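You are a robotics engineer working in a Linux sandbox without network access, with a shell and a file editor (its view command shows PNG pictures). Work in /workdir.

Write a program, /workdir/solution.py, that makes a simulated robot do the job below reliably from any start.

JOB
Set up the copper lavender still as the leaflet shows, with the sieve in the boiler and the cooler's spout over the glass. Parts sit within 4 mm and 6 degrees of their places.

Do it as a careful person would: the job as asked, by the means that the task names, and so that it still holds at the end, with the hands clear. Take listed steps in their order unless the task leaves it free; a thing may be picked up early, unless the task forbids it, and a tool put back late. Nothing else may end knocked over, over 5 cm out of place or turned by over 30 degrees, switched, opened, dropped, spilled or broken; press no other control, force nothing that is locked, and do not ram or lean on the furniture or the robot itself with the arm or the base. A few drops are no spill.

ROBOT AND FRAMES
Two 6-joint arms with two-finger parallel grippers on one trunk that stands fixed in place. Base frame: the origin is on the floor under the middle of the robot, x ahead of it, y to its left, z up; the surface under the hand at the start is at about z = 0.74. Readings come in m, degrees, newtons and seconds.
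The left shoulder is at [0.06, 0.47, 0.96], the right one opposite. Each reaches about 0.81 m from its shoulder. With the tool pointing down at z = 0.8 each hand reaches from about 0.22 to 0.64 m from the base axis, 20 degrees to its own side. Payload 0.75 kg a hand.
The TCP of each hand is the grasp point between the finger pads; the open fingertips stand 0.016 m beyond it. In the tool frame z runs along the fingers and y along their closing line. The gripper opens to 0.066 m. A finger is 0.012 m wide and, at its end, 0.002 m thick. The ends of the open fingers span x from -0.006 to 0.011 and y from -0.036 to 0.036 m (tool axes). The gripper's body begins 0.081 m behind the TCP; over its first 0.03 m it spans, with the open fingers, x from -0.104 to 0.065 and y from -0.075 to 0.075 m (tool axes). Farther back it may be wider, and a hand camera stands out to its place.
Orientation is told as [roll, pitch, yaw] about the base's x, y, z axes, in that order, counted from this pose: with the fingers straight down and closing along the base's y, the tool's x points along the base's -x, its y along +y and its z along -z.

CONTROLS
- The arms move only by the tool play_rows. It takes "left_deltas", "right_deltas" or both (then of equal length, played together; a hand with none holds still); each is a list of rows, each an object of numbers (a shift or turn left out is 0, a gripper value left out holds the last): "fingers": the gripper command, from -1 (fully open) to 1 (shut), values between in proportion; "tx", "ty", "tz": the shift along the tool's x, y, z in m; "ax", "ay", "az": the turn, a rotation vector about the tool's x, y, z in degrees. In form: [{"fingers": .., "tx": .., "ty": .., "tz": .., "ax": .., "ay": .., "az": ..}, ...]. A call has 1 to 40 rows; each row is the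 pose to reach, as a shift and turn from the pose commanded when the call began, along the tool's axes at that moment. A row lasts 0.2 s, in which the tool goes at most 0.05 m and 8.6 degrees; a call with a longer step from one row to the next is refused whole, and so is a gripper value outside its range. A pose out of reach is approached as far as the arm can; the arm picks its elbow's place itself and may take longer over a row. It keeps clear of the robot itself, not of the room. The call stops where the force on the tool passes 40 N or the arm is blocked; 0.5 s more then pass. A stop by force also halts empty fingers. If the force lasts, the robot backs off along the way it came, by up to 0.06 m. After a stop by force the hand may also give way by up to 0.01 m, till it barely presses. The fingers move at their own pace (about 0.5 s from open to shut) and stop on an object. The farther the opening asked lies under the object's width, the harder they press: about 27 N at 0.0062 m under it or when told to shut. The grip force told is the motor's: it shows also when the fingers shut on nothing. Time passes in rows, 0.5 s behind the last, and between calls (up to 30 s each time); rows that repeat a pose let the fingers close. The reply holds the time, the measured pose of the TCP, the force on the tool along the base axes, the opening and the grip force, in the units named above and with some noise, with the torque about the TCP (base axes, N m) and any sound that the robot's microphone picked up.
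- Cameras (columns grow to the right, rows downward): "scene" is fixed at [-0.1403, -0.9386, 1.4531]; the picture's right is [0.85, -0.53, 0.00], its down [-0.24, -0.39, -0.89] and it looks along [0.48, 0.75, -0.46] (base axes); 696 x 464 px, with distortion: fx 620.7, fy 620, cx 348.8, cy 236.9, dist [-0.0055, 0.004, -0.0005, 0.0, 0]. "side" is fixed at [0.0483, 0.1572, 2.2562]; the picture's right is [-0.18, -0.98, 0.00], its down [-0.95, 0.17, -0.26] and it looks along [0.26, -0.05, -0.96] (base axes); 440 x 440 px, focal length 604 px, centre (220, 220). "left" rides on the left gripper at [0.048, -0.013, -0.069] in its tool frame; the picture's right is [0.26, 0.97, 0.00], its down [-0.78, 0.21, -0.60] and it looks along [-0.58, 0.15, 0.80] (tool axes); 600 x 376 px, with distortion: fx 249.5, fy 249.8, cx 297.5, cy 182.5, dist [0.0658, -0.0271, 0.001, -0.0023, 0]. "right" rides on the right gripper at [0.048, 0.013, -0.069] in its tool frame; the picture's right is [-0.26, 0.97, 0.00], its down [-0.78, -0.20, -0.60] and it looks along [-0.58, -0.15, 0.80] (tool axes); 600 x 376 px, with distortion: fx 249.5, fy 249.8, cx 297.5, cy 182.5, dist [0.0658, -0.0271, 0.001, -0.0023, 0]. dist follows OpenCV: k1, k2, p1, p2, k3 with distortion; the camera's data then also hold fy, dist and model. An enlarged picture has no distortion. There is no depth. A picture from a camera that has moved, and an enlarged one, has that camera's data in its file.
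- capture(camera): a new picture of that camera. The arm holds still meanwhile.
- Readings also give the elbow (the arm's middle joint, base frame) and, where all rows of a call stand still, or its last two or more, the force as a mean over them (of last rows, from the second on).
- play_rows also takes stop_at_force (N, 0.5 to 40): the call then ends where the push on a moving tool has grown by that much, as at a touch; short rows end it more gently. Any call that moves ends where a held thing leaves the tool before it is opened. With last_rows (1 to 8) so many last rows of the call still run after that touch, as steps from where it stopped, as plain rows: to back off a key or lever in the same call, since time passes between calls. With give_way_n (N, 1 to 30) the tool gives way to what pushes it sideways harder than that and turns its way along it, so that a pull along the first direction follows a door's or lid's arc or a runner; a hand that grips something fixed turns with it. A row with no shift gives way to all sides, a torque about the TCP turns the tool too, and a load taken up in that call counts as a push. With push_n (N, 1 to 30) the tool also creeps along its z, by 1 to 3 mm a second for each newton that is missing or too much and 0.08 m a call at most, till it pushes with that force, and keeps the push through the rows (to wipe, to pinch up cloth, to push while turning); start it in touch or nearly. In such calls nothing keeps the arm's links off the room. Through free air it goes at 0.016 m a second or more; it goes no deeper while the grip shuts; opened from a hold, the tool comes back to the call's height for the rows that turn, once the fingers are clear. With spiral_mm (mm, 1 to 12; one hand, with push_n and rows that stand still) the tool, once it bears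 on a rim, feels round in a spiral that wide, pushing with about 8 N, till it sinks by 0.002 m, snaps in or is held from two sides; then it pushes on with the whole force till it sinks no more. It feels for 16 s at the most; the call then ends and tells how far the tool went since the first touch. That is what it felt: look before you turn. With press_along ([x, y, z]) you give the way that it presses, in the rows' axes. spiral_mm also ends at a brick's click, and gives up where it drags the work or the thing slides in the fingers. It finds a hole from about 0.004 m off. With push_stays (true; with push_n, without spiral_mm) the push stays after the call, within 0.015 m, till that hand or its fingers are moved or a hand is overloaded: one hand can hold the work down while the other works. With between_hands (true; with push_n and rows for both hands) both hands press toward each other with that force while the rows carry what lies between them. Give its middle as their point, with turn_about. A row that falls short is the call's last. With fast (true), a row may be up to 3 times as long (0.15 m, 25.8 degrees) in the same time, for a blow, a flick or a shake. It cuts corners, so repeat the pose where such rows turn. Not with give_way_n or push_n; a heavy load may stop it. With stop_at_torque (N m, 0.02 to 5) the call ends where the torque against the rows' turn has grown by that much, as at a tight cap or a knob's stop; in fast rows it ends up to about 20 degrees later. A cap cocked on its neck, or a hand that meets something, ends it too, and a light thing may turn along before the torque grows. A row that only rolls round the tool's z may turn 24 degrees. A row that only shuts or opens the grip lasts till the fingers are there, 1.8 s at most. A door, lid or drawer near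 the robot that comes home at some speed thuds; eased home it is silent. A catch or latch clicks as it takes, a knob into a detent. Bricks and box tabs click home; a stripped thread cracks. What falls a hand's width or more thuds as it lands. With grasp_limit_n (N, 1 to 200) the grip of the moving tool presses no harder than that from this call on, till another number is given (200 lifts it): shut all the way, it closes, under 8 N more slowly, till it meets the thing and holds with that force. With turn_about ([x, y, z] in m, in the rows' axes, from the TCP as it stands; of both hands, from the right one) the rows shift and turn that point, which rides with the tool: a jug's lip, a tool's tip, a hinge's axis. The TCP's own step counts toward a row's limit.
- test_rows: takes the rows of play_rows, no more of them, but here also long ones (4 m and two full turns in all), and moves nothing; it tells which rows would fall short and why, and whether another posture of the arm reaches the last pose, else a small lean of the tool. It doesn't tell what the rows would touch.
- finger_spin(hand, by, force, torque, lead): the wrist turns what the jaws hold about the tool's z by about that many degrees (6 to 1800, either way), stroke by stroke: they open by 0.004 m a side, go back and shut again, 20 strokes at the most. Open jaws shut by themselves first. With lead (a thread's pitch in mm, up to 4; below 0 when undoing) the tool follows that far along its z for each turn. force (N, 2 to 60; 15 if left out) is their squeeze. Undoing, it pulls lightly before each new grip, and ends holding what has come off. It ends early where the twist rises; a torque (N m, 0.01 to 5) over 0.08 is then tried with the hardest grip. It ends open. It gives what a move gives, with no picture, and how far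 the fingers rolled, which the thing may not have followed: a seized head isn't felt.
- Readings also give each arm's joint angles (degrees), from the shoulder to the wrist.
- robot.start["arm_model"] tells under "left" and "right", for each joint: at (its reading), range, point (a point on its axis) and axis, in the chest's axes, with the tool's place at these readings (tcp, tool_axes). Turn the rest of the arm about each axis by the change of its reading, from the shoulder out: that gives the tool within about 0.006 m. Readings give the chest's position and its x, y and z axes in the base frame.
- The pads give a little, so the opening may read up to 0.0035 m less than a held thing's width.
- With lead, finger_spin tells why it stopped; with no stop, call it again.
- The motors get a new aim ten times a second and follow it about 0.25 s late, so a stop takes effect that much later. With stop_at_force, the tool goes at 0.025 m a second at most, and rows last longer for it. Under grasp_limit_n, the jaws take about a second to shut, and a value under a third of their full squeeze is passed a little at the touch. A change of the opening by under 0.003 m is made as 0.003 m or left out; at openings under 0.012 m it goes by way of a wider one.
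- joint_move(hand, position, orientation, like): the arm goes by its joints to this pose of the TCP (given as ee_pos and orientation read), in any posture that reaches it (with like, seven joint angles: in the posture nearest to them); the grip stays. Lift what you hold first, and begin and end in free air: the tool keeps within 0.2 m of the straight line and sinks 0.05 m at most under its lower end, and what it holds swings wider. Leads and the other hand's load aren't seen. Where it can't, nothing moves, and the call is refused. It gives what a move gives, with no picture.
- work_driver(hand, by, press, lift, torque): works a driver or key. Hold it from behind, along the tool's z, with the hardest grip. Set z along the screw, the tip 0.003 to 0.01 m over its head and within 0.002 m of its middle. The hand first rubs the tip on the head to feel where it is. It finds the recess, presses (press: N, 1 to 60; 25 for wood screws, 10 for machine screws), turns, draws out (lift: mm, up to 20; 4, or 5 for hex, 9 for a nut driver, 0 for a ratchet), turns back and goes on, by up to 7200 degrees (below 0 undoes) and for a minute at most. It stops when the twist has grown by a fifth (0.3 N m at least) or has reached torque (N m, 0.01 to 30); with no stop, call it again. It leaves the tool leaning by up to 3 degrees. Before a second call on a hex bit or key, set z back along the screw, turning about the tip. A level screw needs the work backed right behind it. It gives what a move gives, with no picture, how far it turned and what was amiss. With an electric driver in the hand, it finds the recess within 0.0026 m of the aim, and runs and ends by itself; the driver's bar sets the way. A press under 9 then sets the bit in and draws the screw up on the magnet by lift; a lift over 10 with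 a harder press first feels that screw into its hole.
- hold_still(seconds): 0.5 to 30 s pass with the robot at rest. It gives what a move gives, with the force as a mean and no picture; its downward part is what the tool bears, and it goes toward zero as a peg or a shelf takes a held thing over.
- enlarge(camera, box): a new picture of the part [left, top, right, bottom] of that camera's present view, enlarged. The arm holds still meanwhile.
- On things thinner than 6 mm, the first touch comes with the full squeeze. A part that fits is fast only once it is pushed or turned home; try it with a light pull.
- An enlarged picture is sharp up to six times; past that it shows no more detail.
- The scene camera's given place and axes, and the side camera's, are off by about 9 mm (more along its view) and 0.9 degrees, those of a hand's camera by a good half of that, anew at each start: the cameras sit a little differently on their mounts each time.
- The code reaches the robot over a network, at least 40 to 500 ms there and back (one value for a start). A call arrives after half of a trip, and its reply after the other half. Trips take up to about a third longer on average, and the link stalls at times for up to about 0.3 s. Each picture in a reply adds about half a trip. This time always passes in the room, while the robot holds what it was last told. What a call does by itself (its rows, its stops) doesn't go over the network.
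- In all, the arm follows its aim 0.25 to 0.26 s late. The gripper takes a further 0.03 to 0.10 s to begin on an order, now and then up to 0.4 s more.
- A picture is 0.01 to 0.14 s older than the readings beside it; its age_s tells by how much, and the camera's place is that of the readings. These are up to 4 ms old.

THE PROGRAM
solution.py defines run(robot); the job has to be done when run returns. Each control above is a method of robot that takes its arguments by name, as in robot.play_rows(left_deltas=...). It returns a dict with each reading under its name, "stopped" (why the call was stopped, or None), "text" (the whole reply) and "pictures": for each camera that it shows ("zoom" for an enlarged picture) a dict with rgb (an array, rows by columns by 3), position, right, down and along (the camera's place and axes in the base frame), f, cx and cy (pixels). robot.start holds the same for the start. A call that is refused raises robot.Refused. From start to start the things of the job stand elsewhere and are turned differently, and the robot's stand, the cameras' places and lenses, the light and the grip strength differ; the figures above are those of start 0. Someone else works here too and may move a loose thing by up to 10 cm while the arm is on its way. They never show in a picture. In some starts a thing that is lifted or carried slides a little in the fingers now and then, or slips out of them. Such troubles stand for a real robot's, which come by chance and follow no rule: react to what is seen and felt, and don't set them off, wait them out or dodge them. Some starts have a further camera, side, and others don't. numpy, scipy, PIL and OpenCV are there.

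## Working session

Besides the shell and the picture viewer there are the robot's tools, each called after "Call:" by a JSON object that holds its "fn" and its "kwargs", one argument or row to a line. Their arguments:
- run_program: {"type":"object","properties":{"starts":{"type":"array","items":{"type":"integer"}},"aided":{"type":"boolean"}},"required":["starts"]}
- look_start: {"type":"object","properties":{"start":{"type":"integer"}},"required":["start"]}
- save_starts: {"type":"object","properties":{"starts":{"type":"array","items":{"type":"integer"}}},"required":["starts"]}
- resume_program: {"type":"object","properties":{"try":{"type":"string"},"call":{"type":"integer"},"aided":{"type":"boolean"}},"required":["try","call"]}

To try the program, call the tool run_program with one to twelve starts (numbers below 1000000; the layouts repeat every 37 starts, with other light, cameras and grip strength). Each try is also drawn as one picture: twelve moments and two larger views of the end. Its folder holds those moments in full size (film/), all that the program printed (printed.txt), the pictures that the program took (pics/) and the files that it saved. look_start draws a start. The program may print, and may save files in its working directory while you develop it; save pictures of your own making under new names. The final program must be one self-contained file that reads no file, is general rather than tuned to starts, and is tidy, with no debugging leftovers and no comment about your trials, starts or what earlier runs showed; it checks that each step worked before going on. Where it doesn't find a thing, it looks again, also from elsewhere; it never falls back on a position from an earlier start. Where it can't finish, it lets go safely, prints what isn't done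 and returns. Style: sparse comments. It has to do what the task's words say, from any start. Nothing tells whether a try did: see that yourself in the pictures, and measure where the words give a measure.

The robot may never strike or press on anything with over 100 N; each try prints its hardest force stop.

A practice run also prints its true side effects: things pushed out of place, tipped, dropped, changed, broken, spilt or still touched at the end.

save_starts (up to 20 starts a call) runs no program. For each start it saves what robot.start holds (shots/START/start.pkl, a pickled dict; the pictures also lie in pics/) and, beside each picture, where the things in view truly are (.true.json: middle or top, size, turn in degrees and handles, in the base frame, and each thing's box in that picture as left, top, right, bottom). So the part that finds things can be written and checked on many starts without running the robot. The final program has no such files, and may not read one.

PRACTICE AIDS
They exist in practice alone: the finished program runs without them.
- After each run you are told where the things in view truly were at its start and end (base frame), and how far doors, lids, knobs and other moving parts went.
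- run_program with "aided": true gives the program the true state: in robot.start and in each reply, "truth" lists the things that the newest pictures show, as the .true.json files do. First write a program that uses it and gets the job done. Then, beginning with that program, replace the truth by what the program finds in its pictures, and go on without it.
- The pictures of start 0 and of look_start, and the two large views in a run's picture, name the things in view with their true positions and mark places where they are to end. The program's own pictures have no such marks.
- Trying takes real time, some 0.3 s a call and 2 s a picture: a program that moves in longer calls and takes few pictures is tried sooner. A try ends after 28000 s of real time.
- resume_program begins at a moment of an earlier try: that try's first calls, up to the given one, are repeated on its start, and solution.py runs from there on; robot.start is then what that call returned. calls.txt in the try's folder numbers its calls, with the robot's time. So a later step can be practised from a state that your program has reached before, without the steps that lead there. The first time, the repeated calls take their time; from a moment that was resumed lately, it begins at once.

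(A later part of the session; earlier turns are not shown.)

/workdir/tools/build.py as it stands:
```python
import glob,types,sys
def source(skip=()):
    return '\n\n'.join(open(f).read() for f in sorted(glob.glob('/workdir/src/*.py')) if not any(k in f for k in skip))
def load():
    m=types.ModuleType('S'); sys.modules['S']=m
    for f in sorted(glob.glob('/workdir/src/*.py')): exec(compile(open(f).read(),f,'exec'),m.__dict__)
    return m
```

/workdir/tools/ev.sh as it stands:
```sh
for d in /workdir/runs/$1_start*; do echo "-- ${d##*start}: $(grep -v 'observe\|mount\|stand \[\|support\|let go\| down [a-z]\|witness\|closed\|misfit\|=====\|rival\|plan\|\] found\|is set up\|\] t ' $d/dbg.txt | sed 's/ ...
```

```bash
cd /workdir; sh tools/ev.sh 028 2>&1 | cut -c1-200 | head -120
```

```text
-- 419: 
-- 420: [48] unpropped collecting glass 0.38 [ 0.545 -0.213  0.803] [ 0. -0.  1.];[82] sunk spirit burner 0.36;
-- 421: [48] unpropped column 0.38 [0.629 0.293 0.793] [-0. -0.  1.];[360] sunk cooling coil 0.35;
-- 422: [355] the cooling coil doesn't go in;
-- 423: [48] unpropped sieve 0.37 [0.673 0.138 0.763] [-0.7 -0.1 -0.7];[342] the cooler isn't where it was;
-- 424: [59] the spirit burner isn't where it was;
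-- 425: [48] unpropped sieve 0.33 [0.696 0.138 0.78 ] [ 0.2 -0.1 -1. ];[48] unpropped sieve 0.34 [ 0.598 -0.315  0.786] [ 0.2 -0.3 -0.9];[234] the column doesn't go in;[249] the column doesn't go in;[
-- 426: [48] unpropped collecting glass 0.33 [ 0.546 -0.237  0.788] [-0.  0.  1.];[270] the onion head has shifted;[375] sunk cooling coil 0.38;[407] the swan neck has shifted;
-- 427: [186] the sieve has shifted;[324] the cooler isn't where it was;
-- 428: [48] unpropped cooling coil 0.35 [0.6   0.149 0.799] [ 0.5 -0.4 -0.8];[48] unpropped cooling coil 0.34 [0.598 0.154 0.802] [ 0.4 -0.4 -0.8];[48] unpropped thermometer 0.36 [0.72  0.122 0.77 ] 
-- 429: [214] the column isn't where it was;[339] the cooler doesn't go in;[433] the swan neck has shifted;
-- 430: [48] unpropped collecting glass 0.34 [ 0.532 -0.187  0.787] [ 0.1 -0.   1. ];[304] the right arm LOST;[356] the right arm LOST;[509] the right arm LOST;[547] unpropped swan neck 0.33 [0.727 0.
```

```bash
cd /workdir; diff -r src bak/src_028 && echo same; cat tools/final.py; wc -l src/*.py
```

```text
same
import sys,re; sys.path.insert(0,'/workdir/tools')
import build
lines=[l for l in build.source().split('\n') if not l.endswith('#dbg')]
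s=re.sub(r'\n{4,}','\n\n\n','\n'.join(lines)).rstrip()+'\n'
open(sys.argv[1] if len(sys.argv)>1 else '/workdir/solution.py','w').write(s)
   333 src/a_geom.py
   168 src/b_shapes.py
   263 src/c_vision.py
   137 src/c_wfind.py
   296 src/d_arm.py
   259 src/e_cell.py
   225 src/f_locate.py
   236 src/g_plan.py
   203 src/h_handle.py
    82 src/hh_free.py
   153 src/i_job.py
  2355 total
```

```bash
cd /workdir; python tools/final.py; python tools/names.py /workdir/solution.py | grep -v "unused local"; awk 'length>120{print FILENAME": "FNR": "length}' solution.py; grep -n -i -E "dbg|debug|truth|open\(|pickle|savez|imwrite" solution.py; wc solution.py; sed -n 1,520p solution.py
```

```text
unused globals ['finger', 'finger_points', 'run']
stored never read set()
  2348  14360 108974 solution.py
"""Sets up the copper lavender still in the leaflet's order.

Models of the kit are fitted to the edges in the hand cameras' pictures. That finds the parts and also corrects
the arms' readings. Each part is then picked, checked in the fingers, lowered into its seat and checked there.
"""
import collections
import contextlib
import functools
import math

import cv2
import numpy as np
from scipy.spatial import ConvexHull, cKDTree
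from scipy.spatial.transform import Rotation

MM = 1e-3
DEG = math.pi / 180
EX, EY, EZ = np.eye(3)
AROUND = np.arange(0, 360, 10) * DEG


# ---------------------------------------------------------------- poses

def unit(v):
    v = np.asarray(v, float)
    return v / np.maximum(np.linalg.norm(v, axis=-1, keepdims=True), 1e-12)


def norm(v):
    return np.linalg.norm(v, axis=-1)


def turn(v):
    return Rotation.from_rotvec(v).as_matrix()


def turn_of(R):
    return Rotation.from_matrix(R[..., :3, :3]).as_rotvec()


def pose(p=(0, 0, 0), R=np.eye(3)):
    p, R = np.asarray(p, float), np.asarray(R, float)
    T = np.zeros(np.broadcast_shapes(p.shape[:-1], R.shape[:-2]) + (4, 4))
    T[..., :3, :3], T[..., :3, 3], T[..., 3, 3] = R, p, 1
    return T


def inverse(T):
    Rt = np.swapaxes(T[..., :3, :3], -1, -2)
    return pose(-(Rt @ T[..., :3, 3:])[..., 0], Rt)


def carry(T, P):
    """Points P moved by the pose (or each of the poses) T."""
    P = np.asarray(P, float)
    if P.ndim == 1:
        return T[..., :3, :3] @ P + T[..., :3, 3]
    return P @ np.swapaxes(T[..., :3, :3], -1, -2) + T[..., None, :3, 3]


def shifted(T, v):
    return pose(v) @ T


def nudged(T, d, pivot=np.zeros(3)):
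    """T shifted by d[:3] and turned by d[3:] about its own point `pivot`."""
    R = turn(d[3:]) @ T[:3, :3]
    return pose(carry(T, pivot) + d[:3] - R @ pivot, R)


def difference(A, B, pivot=np.zeros(3)):
    """The nudge that takes B to A."""
    return np.r_[carry(A, pivot) - carry(B, pivot), turn_of(A[:3, :3] @ B[:3, :3].T)]


def swing(a, b):
    """The smallest rotation that takes direction a to direction b."""
    c = np.cross(a, b)
    if norm(c) < 1e-9 and a @ b < 0:
        return turn(math.pi * unit(np.cross(a, EX if abs(a[0]) < 0.9 else EY)))
    return turn(unit(c) * math.atan2(norm(c), a @ b))


def angle(a, b):
    return np.arctan2(norm(np.cross(a, b)), (a * b).sum(-1))


def about(axis, a):
    a = np.asarray(a, float)
    i, j = (axis + 1) % 3, (axis + 2) % 3
    R = np.zeros(a.shape + (3, 3))
    R[..., axis, axis] = 1
    R[..., i, i] = R[..., j, j] = np.cos(a)
    R[..., j, i], R[..., i, j] = np.sin(a), -np.sin(a)
    return R


def grid(*axes):
    """Every combination of the values, as one flat array for each axis."""
    return [g.ravel() for g in np.meshgrid(*axes, indexing="ij")]


# ---------------------------------------------------------------- solids
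# outline() gives edge points, their tangents and outward normals, and which of them
# are outer contours; blocks() tells which sight lines are cut; pieces() gives convex
# clouds of points that together cover the solid.

class Turned:
    """A solid of revolution. Profile in mm, anticlockwise; a third entry 0 marks a blended corner."""

    def __init__(self, profile, at=(0, 0, 0), step=1.5):
        self.at, self.drawn = np.array(at) * MM, True
        self.a = a = np.array([p[:2] for p in profile], float) * MM
        self.e = e = np.roll(a, -1, 0) - a
        self.n = n = unit(np.c_[e[:, 1], -e[:, 0]])
        self.centre = self.at + EZ * (a[:, 1].max() + a[:, 1].min()) / 2
        self.radius = norm(a - [0, self.centre[2] - self.at[2]]).max()
        rings, walls = [], []
        for i, p in enumerate(profile):
            if p[0] > 0:
                k = max(10, int(2 * math.pi * round(p[0]) / step / 1.5))
                sharp = p[2] if len(p) > 2 else 1
                rings += [(i, 2 * math.pi * (j + 0.37 * i) / k, sharp) for j in range(k)]
            if abs(n[i, 0]) > 0.1 and a[i, 0] + e[i, 0] / 2 > 1e-6:
                k = int(norm(e[i]) / MM / step + 0.3)
                walls += [(i, (j + 0.5) / k, side) for j in range(k) for side in (-1, 1)]
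        self.rings, self.walls = np.array(rings), np.array(walls).reshape(-1, 3)
        self.table = None

    @staticmethod
    def lift(rz, phi):
        return np.c_[rz[:, 0] * np.cos(phi), rz[:, 0] * np.sin(phi), rz[:, 1]]

    def outline(self, eye):
        eye = eye - self.at
        i, phi, sharp = self.rings[:, 0].astype(int), self.rings[:, 1], self.rings[:, 2] > 0
        P = self.lift(self.a[i], phi)
        n1, n2 = self.lift(self.n[i - 1], phi), self.lift(self.n[i], phi)
        f1, f2 = ((eye - P) * n1).sum(1) > 0, ((eye - P) * n2).sum(1) > 0
        convex = (self.n[i - 1] * self.e[i]).sum(1) < 0
        rim = (f1 != f2) & convex
        ok = rim | (f1 & f2 & sharp)
        D = np.c_[-np.sin(phi), np.cos(phi), 0 * phi]
        j = self.walls[:, 0].astype(int)
        rz, n = self.a[j] + self.walls[:, 1:2] * self.e[j], self.n[j]
        c = (n[:, 0] * rz[:, 0] - n[:, 1] * (eye[2] - rz[:, 1])) / (n[:, 0] * math.hypot(*eye[:2]) + 1e-12)
        psi = math.atan2(eye[1], eye[0]) + self.walls[:, 2] * np.arccos(np.clip(c, -1, 1))
        seen = (np.abs(c) < 0.97) & (n[:, 0] > 0)
        return (np.r_[P, self.lift(rz, psi)] + self.at, np.r_[D, unit(self.lift(self.e[j], psi))],
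                np.r_[unit(n1 + n2), self.lift(n, psi)], np.r_[rim, seen], np.r_[ok, seen])

    def blocks(self, P, eye):
        o, d = P - self.at, eye - P
        nr, nz = self.n[:, 0] + 1e-4 * (self.n[:, 0] == 0), self.n[:, 1]
        g = (nr * self.a[:, 0] + nz * self.a[:, 1]) - np.outer(o[:, 2], nz)
        h = np.outer(d[:, 2], nz)
        A = np.outer((d[:, :2] ** 2).sum(1), nr ** 2) - h * h
        B = np.outer((o[:, :2] * d[:, :2]).sum(1), nr ** 2) + g * h
        C = np.outer((o[:, :2] ** 2).sum(1), nr ** 2) - g * g
        disc = B * B - A * C
        root, hit = np.sqrt(np.maximum(disc, 0)), False
        for sign in (-1, 1):
            t = (-B + sign * root) / (A + 1e-30)
            r, z = (g - h * t) / nr, o[:, 2:] + d[:, 2:] * t
            s = ((r - self.a[:, 0]) * self.e[:, 0] + (z - self.a[:, 1]) * self.e[:, 1]) / (self.e ** 2).sum(1)
            hit = hit | ((disc > 0) & (t > 0) & (t < 1) & (s >= 0) & (s <= 1) & (r > 1e-6))
        return hit.any(1)

    def distance(self, P):
        cell, pad = 0.4 * MM, 80 * MM
        low = self.a[:, 1].min() - pad
        if self.table is None:
            r, z = np.meshgrid(np.arange(0, self.a[:, 0].max() + pad, cell),
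                               np.arange(low, self.a[:, 1].max() + pad, cell), indexing="ij")
            gap, inside = np.full(r.shape, 1.0), np.zeros(r.shape, bool)
            for (r0, z0), (er, ez) in zip(self.a, self.e):
                if r0 + er / 2 > 1e-6:
                    s = np.clip(((r - r0) * er + (z - z0) * ez) / (er * er + ez * ez), 0, 1)
                    gap = np.minimum(gap, np.hypot(r - r0 - s * er, z - z0 - s * ez))
                    inside ^= ((z0 > z) != (z0 + ez > z)) & (r < r0 + er * (z - z0) / (ez or 1))
            self.table = np.where(inside, -gap, gap).astype(np.float32)
        Q = P - self.at
        i = np.minimum(np.hypot(Q[:, 0], Q[:, 1]) / cell + 0.5, self.table.shape[0] - 1)
        j = np.clip((Q[:, 2] - low) / cell + 0.5, 0, self.table.shape[1] - 1)
        return self.table[i.astype(int), j.astype(int)]

    def skin(self, step):
        rz = np.concatenate([a + np.outer(np.arange(k) / k, e) for a, e in zip(self.a, self.e)
                             for k in [int(norm(e) / step) + 1] if a[0] + e[0] / 2 > 1e-6])
        counts = (2 * math.pi * rz[:, 0] / step).astype(int) + 1
        phi = np.concatenate([2 * math.pi * np.arange(k) / k for k in counts])
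        return self.lift(np.repeat(rz, counts, 0), phi) + self.at

    def pieces(self):
        phi = np.tile(np.arange(0, 360, 15) * DEG, 2)
        return [self.lift(np.repeat([a, a + e], 24, 0), phi) + self.at for a, e in zip(self.a, self.e)]


class Pipe:
    """A round tube along a line of points (mm)."""

    def __init__(self, points, r, step=1.5):
        points = np.array(points, float)
        s = np.r_[0, np.cumsum(norm(np.diff(points, axis=0)))]
        at = np.linspace(0, s[-1], int(round(s[-1] / step / 2)) * 2 + 1)
        self.line = np.stack([np.interp(at, s, c) for c in points.T], 1) * MM
        self.along = unit(np.gradient(self.line, axis=0))
        self.r, self.drawn = r * MM, True
        self.beads = self.line[::max(1, int(0.7 * r / step))]
        self.centre = (self.line.max(0) + self.line.min(0)) / 2
        self.radius = norm(self.line - self.centre).max() + self.r

    def outline(self, eye):
        v = eye - self.line
        across = v - self.along * (v * self.along).sum(1, keepdims=True)
        c = np.minimum(self.r / norm(across), 1)[:, None]
        side = unit(np.cross(self.along, across)) * np.sqrt(1 - c * c)
        N = np.r_[unit(across) * c + side, unit(across) * c - side]
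        ok = np.tile(norm(across) > 0.4 * norm(v), 2)
        return np.tile(self.line, (2, 1)) + self.r * N, np.tile(self.along, (2, 1)), N, ok, ok

    def blocks(self, P, eye):
        d, b = unit(P - eye), self.beads - eye
        t = d @ b.T
        return (((b * b).sum(1) - t * t < self.r ** 2) & (t > 0) & (t < norm(P - eye)[:, None])).any(1)

    def distance(self, P):
        d2 = [((self.beads ** 2).sum(1) - 2 * Q @ self.beads.T).min(1) for Q in np.array_split(P, len(P) // 4000 + 1)]
        return np.sqrt(np.maximum(np.concatenate(d2) + (P * P).sum(1), 0)) - self.r

    def skin(self, step):
        k = max(1, int(step / norm(self.line[1] - self.line[0])))
        line, along = self.line[::k], self.along[::k]
        u = unit(np.cross(along, unit([0.31, 0.83, 0.46])))
        v = np.cross(along, u)
        return np.concatenate([line + self.r * (u * math.cos(a) + v * math.sin(a))
                               for a in np.arange(0, 360, 60) * DEG])

    def pieces(self):
        rings = np.swapaxes(self.skin(0.006).reshape(6, -1, 3), 0, 1)
        return [np.r_[a, b] for a, b in zip(rings, rings[1:])]


class Hull:
    """The convex hull of some corners (mm)."""

    def __init__(self, corners, drawn=True, step=3.0):
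        self.corners = V = np.array(corners, float) * MM
        self.drawn = drawn
        hull = ConvexHull(V)
        self.faces = hull.simplices
        self.planes = np.unique(hull.equations.round(7), axis=0)
        self.centre = (V.max(0) + V.min(0)) / 2
        self.radius = norm(V - self.centre).max()
        rows = []
        for f, others in enumerate(hull.neighbors if drawn else []):
            for k, g in enumerate(others):
                n1, n2 = hull.equations[f, :3], hull.equations[g, :3]
                if f < g and n1 @ n2 < 0.999:
                    a, b = V[np.delete(hull.simplices[f], k)]
                    m = int(norm(b - a) / MM / step) + 1
                    rows += [np.r_[a + (b - a) * (j + 0.5) / m, unit(b - a), n1, n2] for j in range(m)]
        self.edges = np.array(rows).reshape(-1, 4, 3).transpose(1, 0, 2)

    def outline(self, eye):
        P, D, n1, n2 = self.edges
        f1, f2 = ((eye - P) * n1).sum(1) > 0, ((eye - P) * n2).sum(1) > 0
        return P, D, unit(n1 + n2), f1 != f2, (f1 != f2) | (f1 & f2 & ((n1 * n2).sum(1) < 0.8))

    def blocks(self, P, eye):
        g = P @ self.planes[:, :3].T + self.planes[:, 3]
        h = (eye - P) @ self.planes[:, :3].T + 1e-15
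        t = -g / h
        enter, leave = np.where(h < 0, t, 0).max(1), np.where(h > 0, t, 1).min(1)
        return np.maximum(enter, 0) < np.minimum(leave, 1)

    def distance(self, P):
        return (P @ self.planes[:, :3].T + self.planes[:, 3]).max(1)

    def skin(self, step):
        out = []
        for a, b, c in self.corners[self.faces]:
            k = int(max(norm(b - a), norm(c - a), norm(c - b)) / step * 2) + 1
            i, j = np.nonzero(np.add.outer(np.arange(k + 1), np.arange(k + 1)) <= k)
            out.append(a + np.outer(i / k, b - a) + np.outer(j / k, c - a))
        return np.r_[self.corners, thinned(np.concatenate(out), step)]

    def pieces(self):
        return [self.skin(self.radius / 2)]


def box(xs, ys, zs, **kw):
    return Hull([(x, y, z) for x in xs for y in ys for z in zs], **kw)


def thinned(P, step):
    return P[np.unique(np.round(P / step).astype(int), axis=0, return_index=True)[1]]


class Shape:
    def __init__(self, *solids):
        self.solids = solids
        self.skins, self.sketches = {}, {}
        P = self.skin(max(0.005, max(s.radius for s in solids) / 8))
        self.low, self.high = P.min(0), P.max(0)
        self.centre = (self.low + self.high) / 2
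        self.radius = norm(P - self.centre).max() + MM
        self.corners = thinned(P[ConvexHull(P).vertices], 0.005)

    def blocks(self, P, eye):
        out = np.zeros(len(P), bool)
        d = P - eye
        length = norm(d)
        for s in self.solids:
            c = s.centre - eye
            t = np.clip(d @ c / length ** 2, 0, 1)
            near = (norm(d * t[:, None] - c) < s.radius) & ~out
            if near.any():
                out[near] = s.blocks(P[near], eye)
        return out

    def distance(self, P, far=0.05):
        out = np.full(len(P), far)
        for s in self.solids:
            near = ((P - s.centre) ** 2).sum(1) < (s.radius + far) ** 2
            if near.any():
                out[near] = np.minimum(out[near], s.distance(P[near]))
        return out

    def skin(self, step):
        if step not in self.skins:
            self.skins[step] = np.concatenate([s.skin(step) for s in self.solids])
        return self.skins[step]


# ---------------------------------------------------------------- the kit (mm)

TABLE_Z = 0.74
TRIPOD, PEDESTAL, GLASS_RING = (18, 65), (18, -70), (-40, -70)


def placed(x, y, z, yaw=0):
    return pose(np.array([x, y, z]) * MM, turn(EZ * yaw * DEG))


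def arc(x, z, r, start, end):
    return [(x + r * math.cos(a), 0, z + r * math.sin(a)) for a in np.linspace(start, end, 7) * DEG]


def post(r, top, at):
    return Turned([(0, 12), (r, 12), (r, top), (0, top)], (*at, 0))


def leg(a):
    x, y = math.cos(a * DEG), math.sin(a * DEG)
    return Pipe([(TRIPOD[0] + r * x, TRIPOD[1] + r * y, z) for r, z in ((42.2, 62), (49.7, 17))], 2.75)


def plug(x, z):
    return Turned([(0, 0), (4.5, 0), (6, 1.5), (6, 12), (9, 12), (9, 16), (0, 16)], (x, 0, z))


def hoop(r, z):
    a = np.linspace(0, 2 * math.pi, 60)
    return Pipe(np.c_[r * np.cos(a), r * np.sin(a), 0 * a + z], 0.01)


def helix():
    t = np.linspace(0, 5.9, 150)
    return Pipe(np.c_[19 * np.cos(2 * math.pi * t), 19 * np.sin(2 * math.pi * t), 7.4 + 8.7 * t], 2.35, step=2)


BOARD = Shape(box((-159.8, 159.8), (-339.8, 339.8), (0.2, 11.8), step=5),
              post(12.8, 26, (-20, -290)), post(12.8, 64, (115, -290)), post(11.8, 28, (-110, -285)))
STAND = Shape(
    box((-74.6, 74.6), (-129.6, 129.6), (0.4, 15.6)), leg(0), leg(110), leg(-110),
    Turned([(21.8, 16), (25.8, 16, 0), (25.8, 20), (23.2, 20), (21.8, 18.5, 0)], (*TRIPOD, 0)),
    Turned([(18.8, 16), (22.8, 16, 0), (22.8, 20), (20.3, 20), (18.8, 18.5, 0)], (*GLASS_RING, 0)),
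    Turned([(33.7, 62.3), (43.8, 62.3), (43.8, 68.1), (35.7, 68.1), (33.7, 66.1)], (*TRIPOD, 0)),
    Turned([(0, 16), (15.9, 16), (6.8, 24), (6.8, 76), (30.8, 76), (30.8, 87.2), (28.7, 87.2), (26.7, 85.2),
            (26.7, 80), (0, 80)], (*PEDESTAL, 0)))
STAND_ON_BOARD = placed(10, 0, 12)
NECK_ON_POSTS = placed(-20, -290, 14)
EASELS = Shape(Hull([(x, y, z) for x, z in ((176, 0), (215, 285), (450, 285), (450, 0)) for y in (-520, 620)],
                    drawn=False))


class Kind:
    """A part: it sits at `seat` on the thing named `on`, `depth` deep, is clear of all when raised by `clear`,
    and balances about `balance`. Each grip is (radius, middle, axis, how far along the fingers it lies, cost)."""

    def __init__(self, solids, on, seat, depth, balance, grips, is_round=True, clear=0):
        self.shape, self.on, self.seat = Shape(*solids), on, seat
        self.depth, self.clear = depth * MM, max(depth, clear) * MM
        self.balance, self.grips, self.round = np.array(balance) * MM, grips, is_round


def girth(r, z, reach=9, cost=0.0):
    return r, (0, 0, z), EZ, reach, cost


KIT = {
    "spirit burner": Kind(
        [Turned([(0, 0), (20, 0), (21, 1), (21, 18), (16, 23), (6, 23), (5, 28), (2.8, 28), (2.2, 34), (0, 34)])],
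        "stand", placed(*TRIPOD, 16), 4, (0, 0, 11),
        [girth(21, 11), girth(5.5, 26.5, 14, 0.5), girth(2.6, 32, 13.5, 1.5), girth(2.6, 33.5, 12.5, 1.8),
         girth(2.6, 35, 11.5, 2.1)], clear=52),
    "collecting glass": Kind(
        [Turned([(0, 0), (17, 0), (18, 1), (18, 47.1), (16.5, 48.2), (15, 47.1), (15, 3.6), (0, 3.6)])],
        "stand", placed(*GLASS_RING, 16), 4, (0, 0, 21), [girth(18, 36), girth(18, 24, cost=0.3)]),
    "boiler": Kind(
        [Turned([(0, 0), (31, 0), (33, 2), (33, 4), (40.2, 6.9, 0), (43.6, 13, 0), (43.6, 27, 0), (40.1, 38.2, 0),
                 (28, 46.2), (28, 64.2), (25.5, 64.2), (24.1, 62.5), (24.1, 50.2), (18, 50.2), (18, 47, 0),
                 (30, 30, 0), (30, 5, 0), (0, 5)])],
        "stand", placed(*TRIPOD, 62), 6, (0, 0, 27), [girth(28, 56, 11)]),
    "sieve": Kind(
        [Turned([(0, 0), (21.6, 0), (22.9, 1.5), (22.9, 2.8), (2.9, 2.8), (2.9, 19), (5, 19), (6.5, 20.6),
                 (6.5, 32, 0), (5, 33.8), (0, 33.8)])],
        "boiler", placed(0, 0, 50), 14, (0, 0, 9),
        [girth(6.5, 26.5, 10), girth(6.5, 28, 13.5, 3), girth(22.9, 2, 11, 4)]),
    "column": Kind(
        [Turned([(21.4, 0), (22, 0), (23.4, 1.6), (23.4, 8), (28, 8), (28, 24), (28.4, 27, 0), (28, 30),
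                 (28, 46.1), (25.5, 46.1), (24.1, 44.4), (24.1, 8.2), (21.4, 8.2)])],
        "boiler", placed(0, 0, 56), 8, (0, 0, 23), [girth(28, 34), girth(28, 23, cost=0.3)], clear=28),
    "onion head": Kind(
        [Turned([(0, 8), (21.4, 8), (21.4, 0), (22, 0), (23.4, 1.4), (23.4, 8), (28, 8), (28, 11.2, 0),
                 (31.1, 18.3, 0), (31.1, 26, 0), (25.2, 35.8, 0), (14.7, 42, 0), (11, 44.3), (11, 60.2),
                 (8.6, 60.2), (6.6, 58.2), (6.6, 44.3), (0, 44.3)])],
        "column", placed(0, 0, 38), 8, (0, 0, 24), [girth(11, 52.5, 10), girth(31, 22, 11, 2.5)]),
    "cooler": Kind(
        [Turned([(0, 0), (24.5, 0), (25.9, 1.4), (25.9, 69.8), (27, 71), (26.1, 72.2), (23.8, 72.2),
                 (22.6, 70.4), (22.6, 55, 0), (0, 55)]),
         Pipe([(24, 0, 15.7), (43.5, 0, 14.1), (48, 0, 9.4), (49.7, 0, 1.9)], 2.4)],
        "stand", placed(*PEDESTAL, 80, 180), 7, (1, 0, 32), [girth(26, 58), girth(26, 40, cost=0.4)], is_round=False),
    "cooling coil": Kind(
        [Turned([(0, 0), (20.1, 0), (21.3, 1.8), (21.3, 4), (3.1, 4), (3.1, 65.5), (8.7, 65.5, 0), (10.85, 68.4, 0),
                 (10.85, 78.6), (10.85, 94.3), (8.5, 94.3), (6.6, 92.2), (6.6, 78.2), (0, 78.2)]), helix()],
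        "cooler", placed(0, 0, 4), 68, (0, 0, 42),
        [girth(11, 84), girth(11, 89, 12, 2), girth(21.3, 42, cost=0.8), girth(21.3, 18, 12, 3)]),
    "swan neck": Kind(
        [Pipe([(0, 0, 15)] + arc(16, 53.5, 16, 180, 93) + arc(124.7, 65.2, 10.3, 93, 0) + [(135, 0, 53)], 5.8),
         plug(0, 0), plug(135, 38),
         Turned([(0, 79), (6.7, 79, 0), (6.7, 96), (4.6, 96), (3.2, 94.2), (3.2, 80), (0, 80)], (105, 0, 0))],
        "cooling coil", None, 12, (62, 0, 60),
        [(5.8, (x, 0, 68.7 + 0.055 * x), unit([1, 0, 0.055]), reach, cost)
         for x, reach, cost in ((62, 8, 0), (44, 8, 1), (80, 8, 1), (62, 12.5, 2), (26, 12.5, 3))]
        + [(6.7, (105, 0, 89), EZ, 12, 2), (6.7, (105, 0, 90), EZ, 14.5, 3), (5.8, (0, 0, 36), EZ, 12, 3),
           (5.8, (0, 0, 44), EZ, 14.5, 4), (6, (135, 0, 44), EZ, 12.5, 4)],
        is_round=False),
    "thermometer": Kind(
        [Turned([(0, 0), (0.8, 0), (2.3, 3, 0), (2.3, 14), (14, 14), (15, 15), (15, 25, 0), (14, 26.1), (0, 26.1)])],
        "swan neck", placed(105, 0, 82), 14, (0, 0, 19),
        [girth(15, 20, 11), girth(15, 17, 12, 0.7), girth(15, 20, 13.5, 3)]),
}
BURNER, GLASS, COOLER, NECK = (KIT[n] for n in ("spirit burner", "collecting glass", "cooler", "swan neck"))
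NECK_MARKS = np.array([(0, 0, -10), (0, 0, 10), (0, 0, 40), (135, 0, 28), (135, 0, 48), (105, 0, 90)]) * MM
GLASS_INSIDE = Shape(hoop(15, 3.6), hoop(15, 47.1))

# What has to come off before a part can be lifted from its seat.
ABOVE = {"spirit burner": "boiler", "collecting glass": "cooler", "boiler": "sieve", "sieve": "column",
         "column": "onion head", "onion head": "swan neck", "cooler": "cooling coil", "cooling coil": "swan neck",
         "swan neck": "thermometer"}


# ---------------------------------------------------------------- the hand (mm, tool axes)

FULL_OPENING = 0.066
PAD_X = 4.0
GRIP_POINT = np.array([PAD_X, 0, 9]) * MM
FINGER_SECTIONS = [(16, (-0.7, 9.2), (0.05, 1.8)), (-40, (-20.8, 20.5), (5.6, 26.4))]


def finger(side):
    blade = [(x, side * y, z) for z, xs, ys in FINGER_SECTIONS for x in xs for y in ys]
    root = [(x, side * y, z) for x, z in ((-22, -39), (21.5, -39), (29, -49), (29, -57), (22, -72), (-30, -72))
            for y in (4, 32)]
    return Shape(Hull(blade, step=1.0), Hull(root, drawn=False))


def finger_points(side):
    out = []
    for back in (0, 3, 6, 10, 14, 19, 24, 30, 36, 43, 50, 58, 67, 77):
        x0, x1 = -0.7 - 0.36 * back, 9.2 + 0.29 * back
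        y0, y1 = 0.1 * back, min(1.8 + 0.44 * back, 30)
        out += [(x0 + a * (x1 - x0), side * (y0 + b * (y1 - y0)), 16 - back, 0)
                for a in (0, 0.5, 1) for b in (0, 0.5, 1) if (a, b) != (0.5, 0.5)]
    return np.array(out) * MM


FINGERS = {side: finger(side) for side in (-1, 1)}
FINGER_BALLS = {side: finger_points(side) for side in (-1, 1)}
PALM_BALLS = np.array(
    [(x, y, -90, 17) for x in (-12, 14) for y in range(-66, 67, 22)]
    + [(x, y, z, 15) for x in (38, 57) for y in (-15, 15) for z in (-77, -95)]
    + [(x, y, z, 17) for x in (-42, -70, -97) for y in (-14, 14) for z in (-102, -126)]
    + [(0, 0, z, 44) for z in (-125, -150, -175, -200)]) * MM
PALM = Shape(box((-32, 34), (-86, 86), (-110, -70)), box((20, 76), (-34, 34), (-114, -58)),
             box((-118, -25), (-35, 35), (-147, -82)), box((-46, 46), (-46, 46), (-245, -100)))


def hand_balls(opening):
    """Balls (x, y, z, radius) that fill the hand."""
    return np.concatenate([PALM_BALLS] + [b + [0, side * opening / 2, 0, 0] for side, b in FINGER_BALLS.items()])


# ---------------------------------------------------------------- fitting shapes to pictures

PIXEL_ORIGIN, EDGE_NOISE = 0.5, 1.5


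def spread(shift, tilt, spin=None, height=None):
    """A covariance for a nudge, from deviations in mm and degrees."""
    height = shift if height is None else height
    spin = tilt if spin is None else spin
    return np.diag(np.r_[np.array([shift, shift, height]) * MM, np.array([tilt, tilt, spin]) * DEG] ** 2)


class Frame:
    """A pose within a parent frame, with how well it is known."""
```

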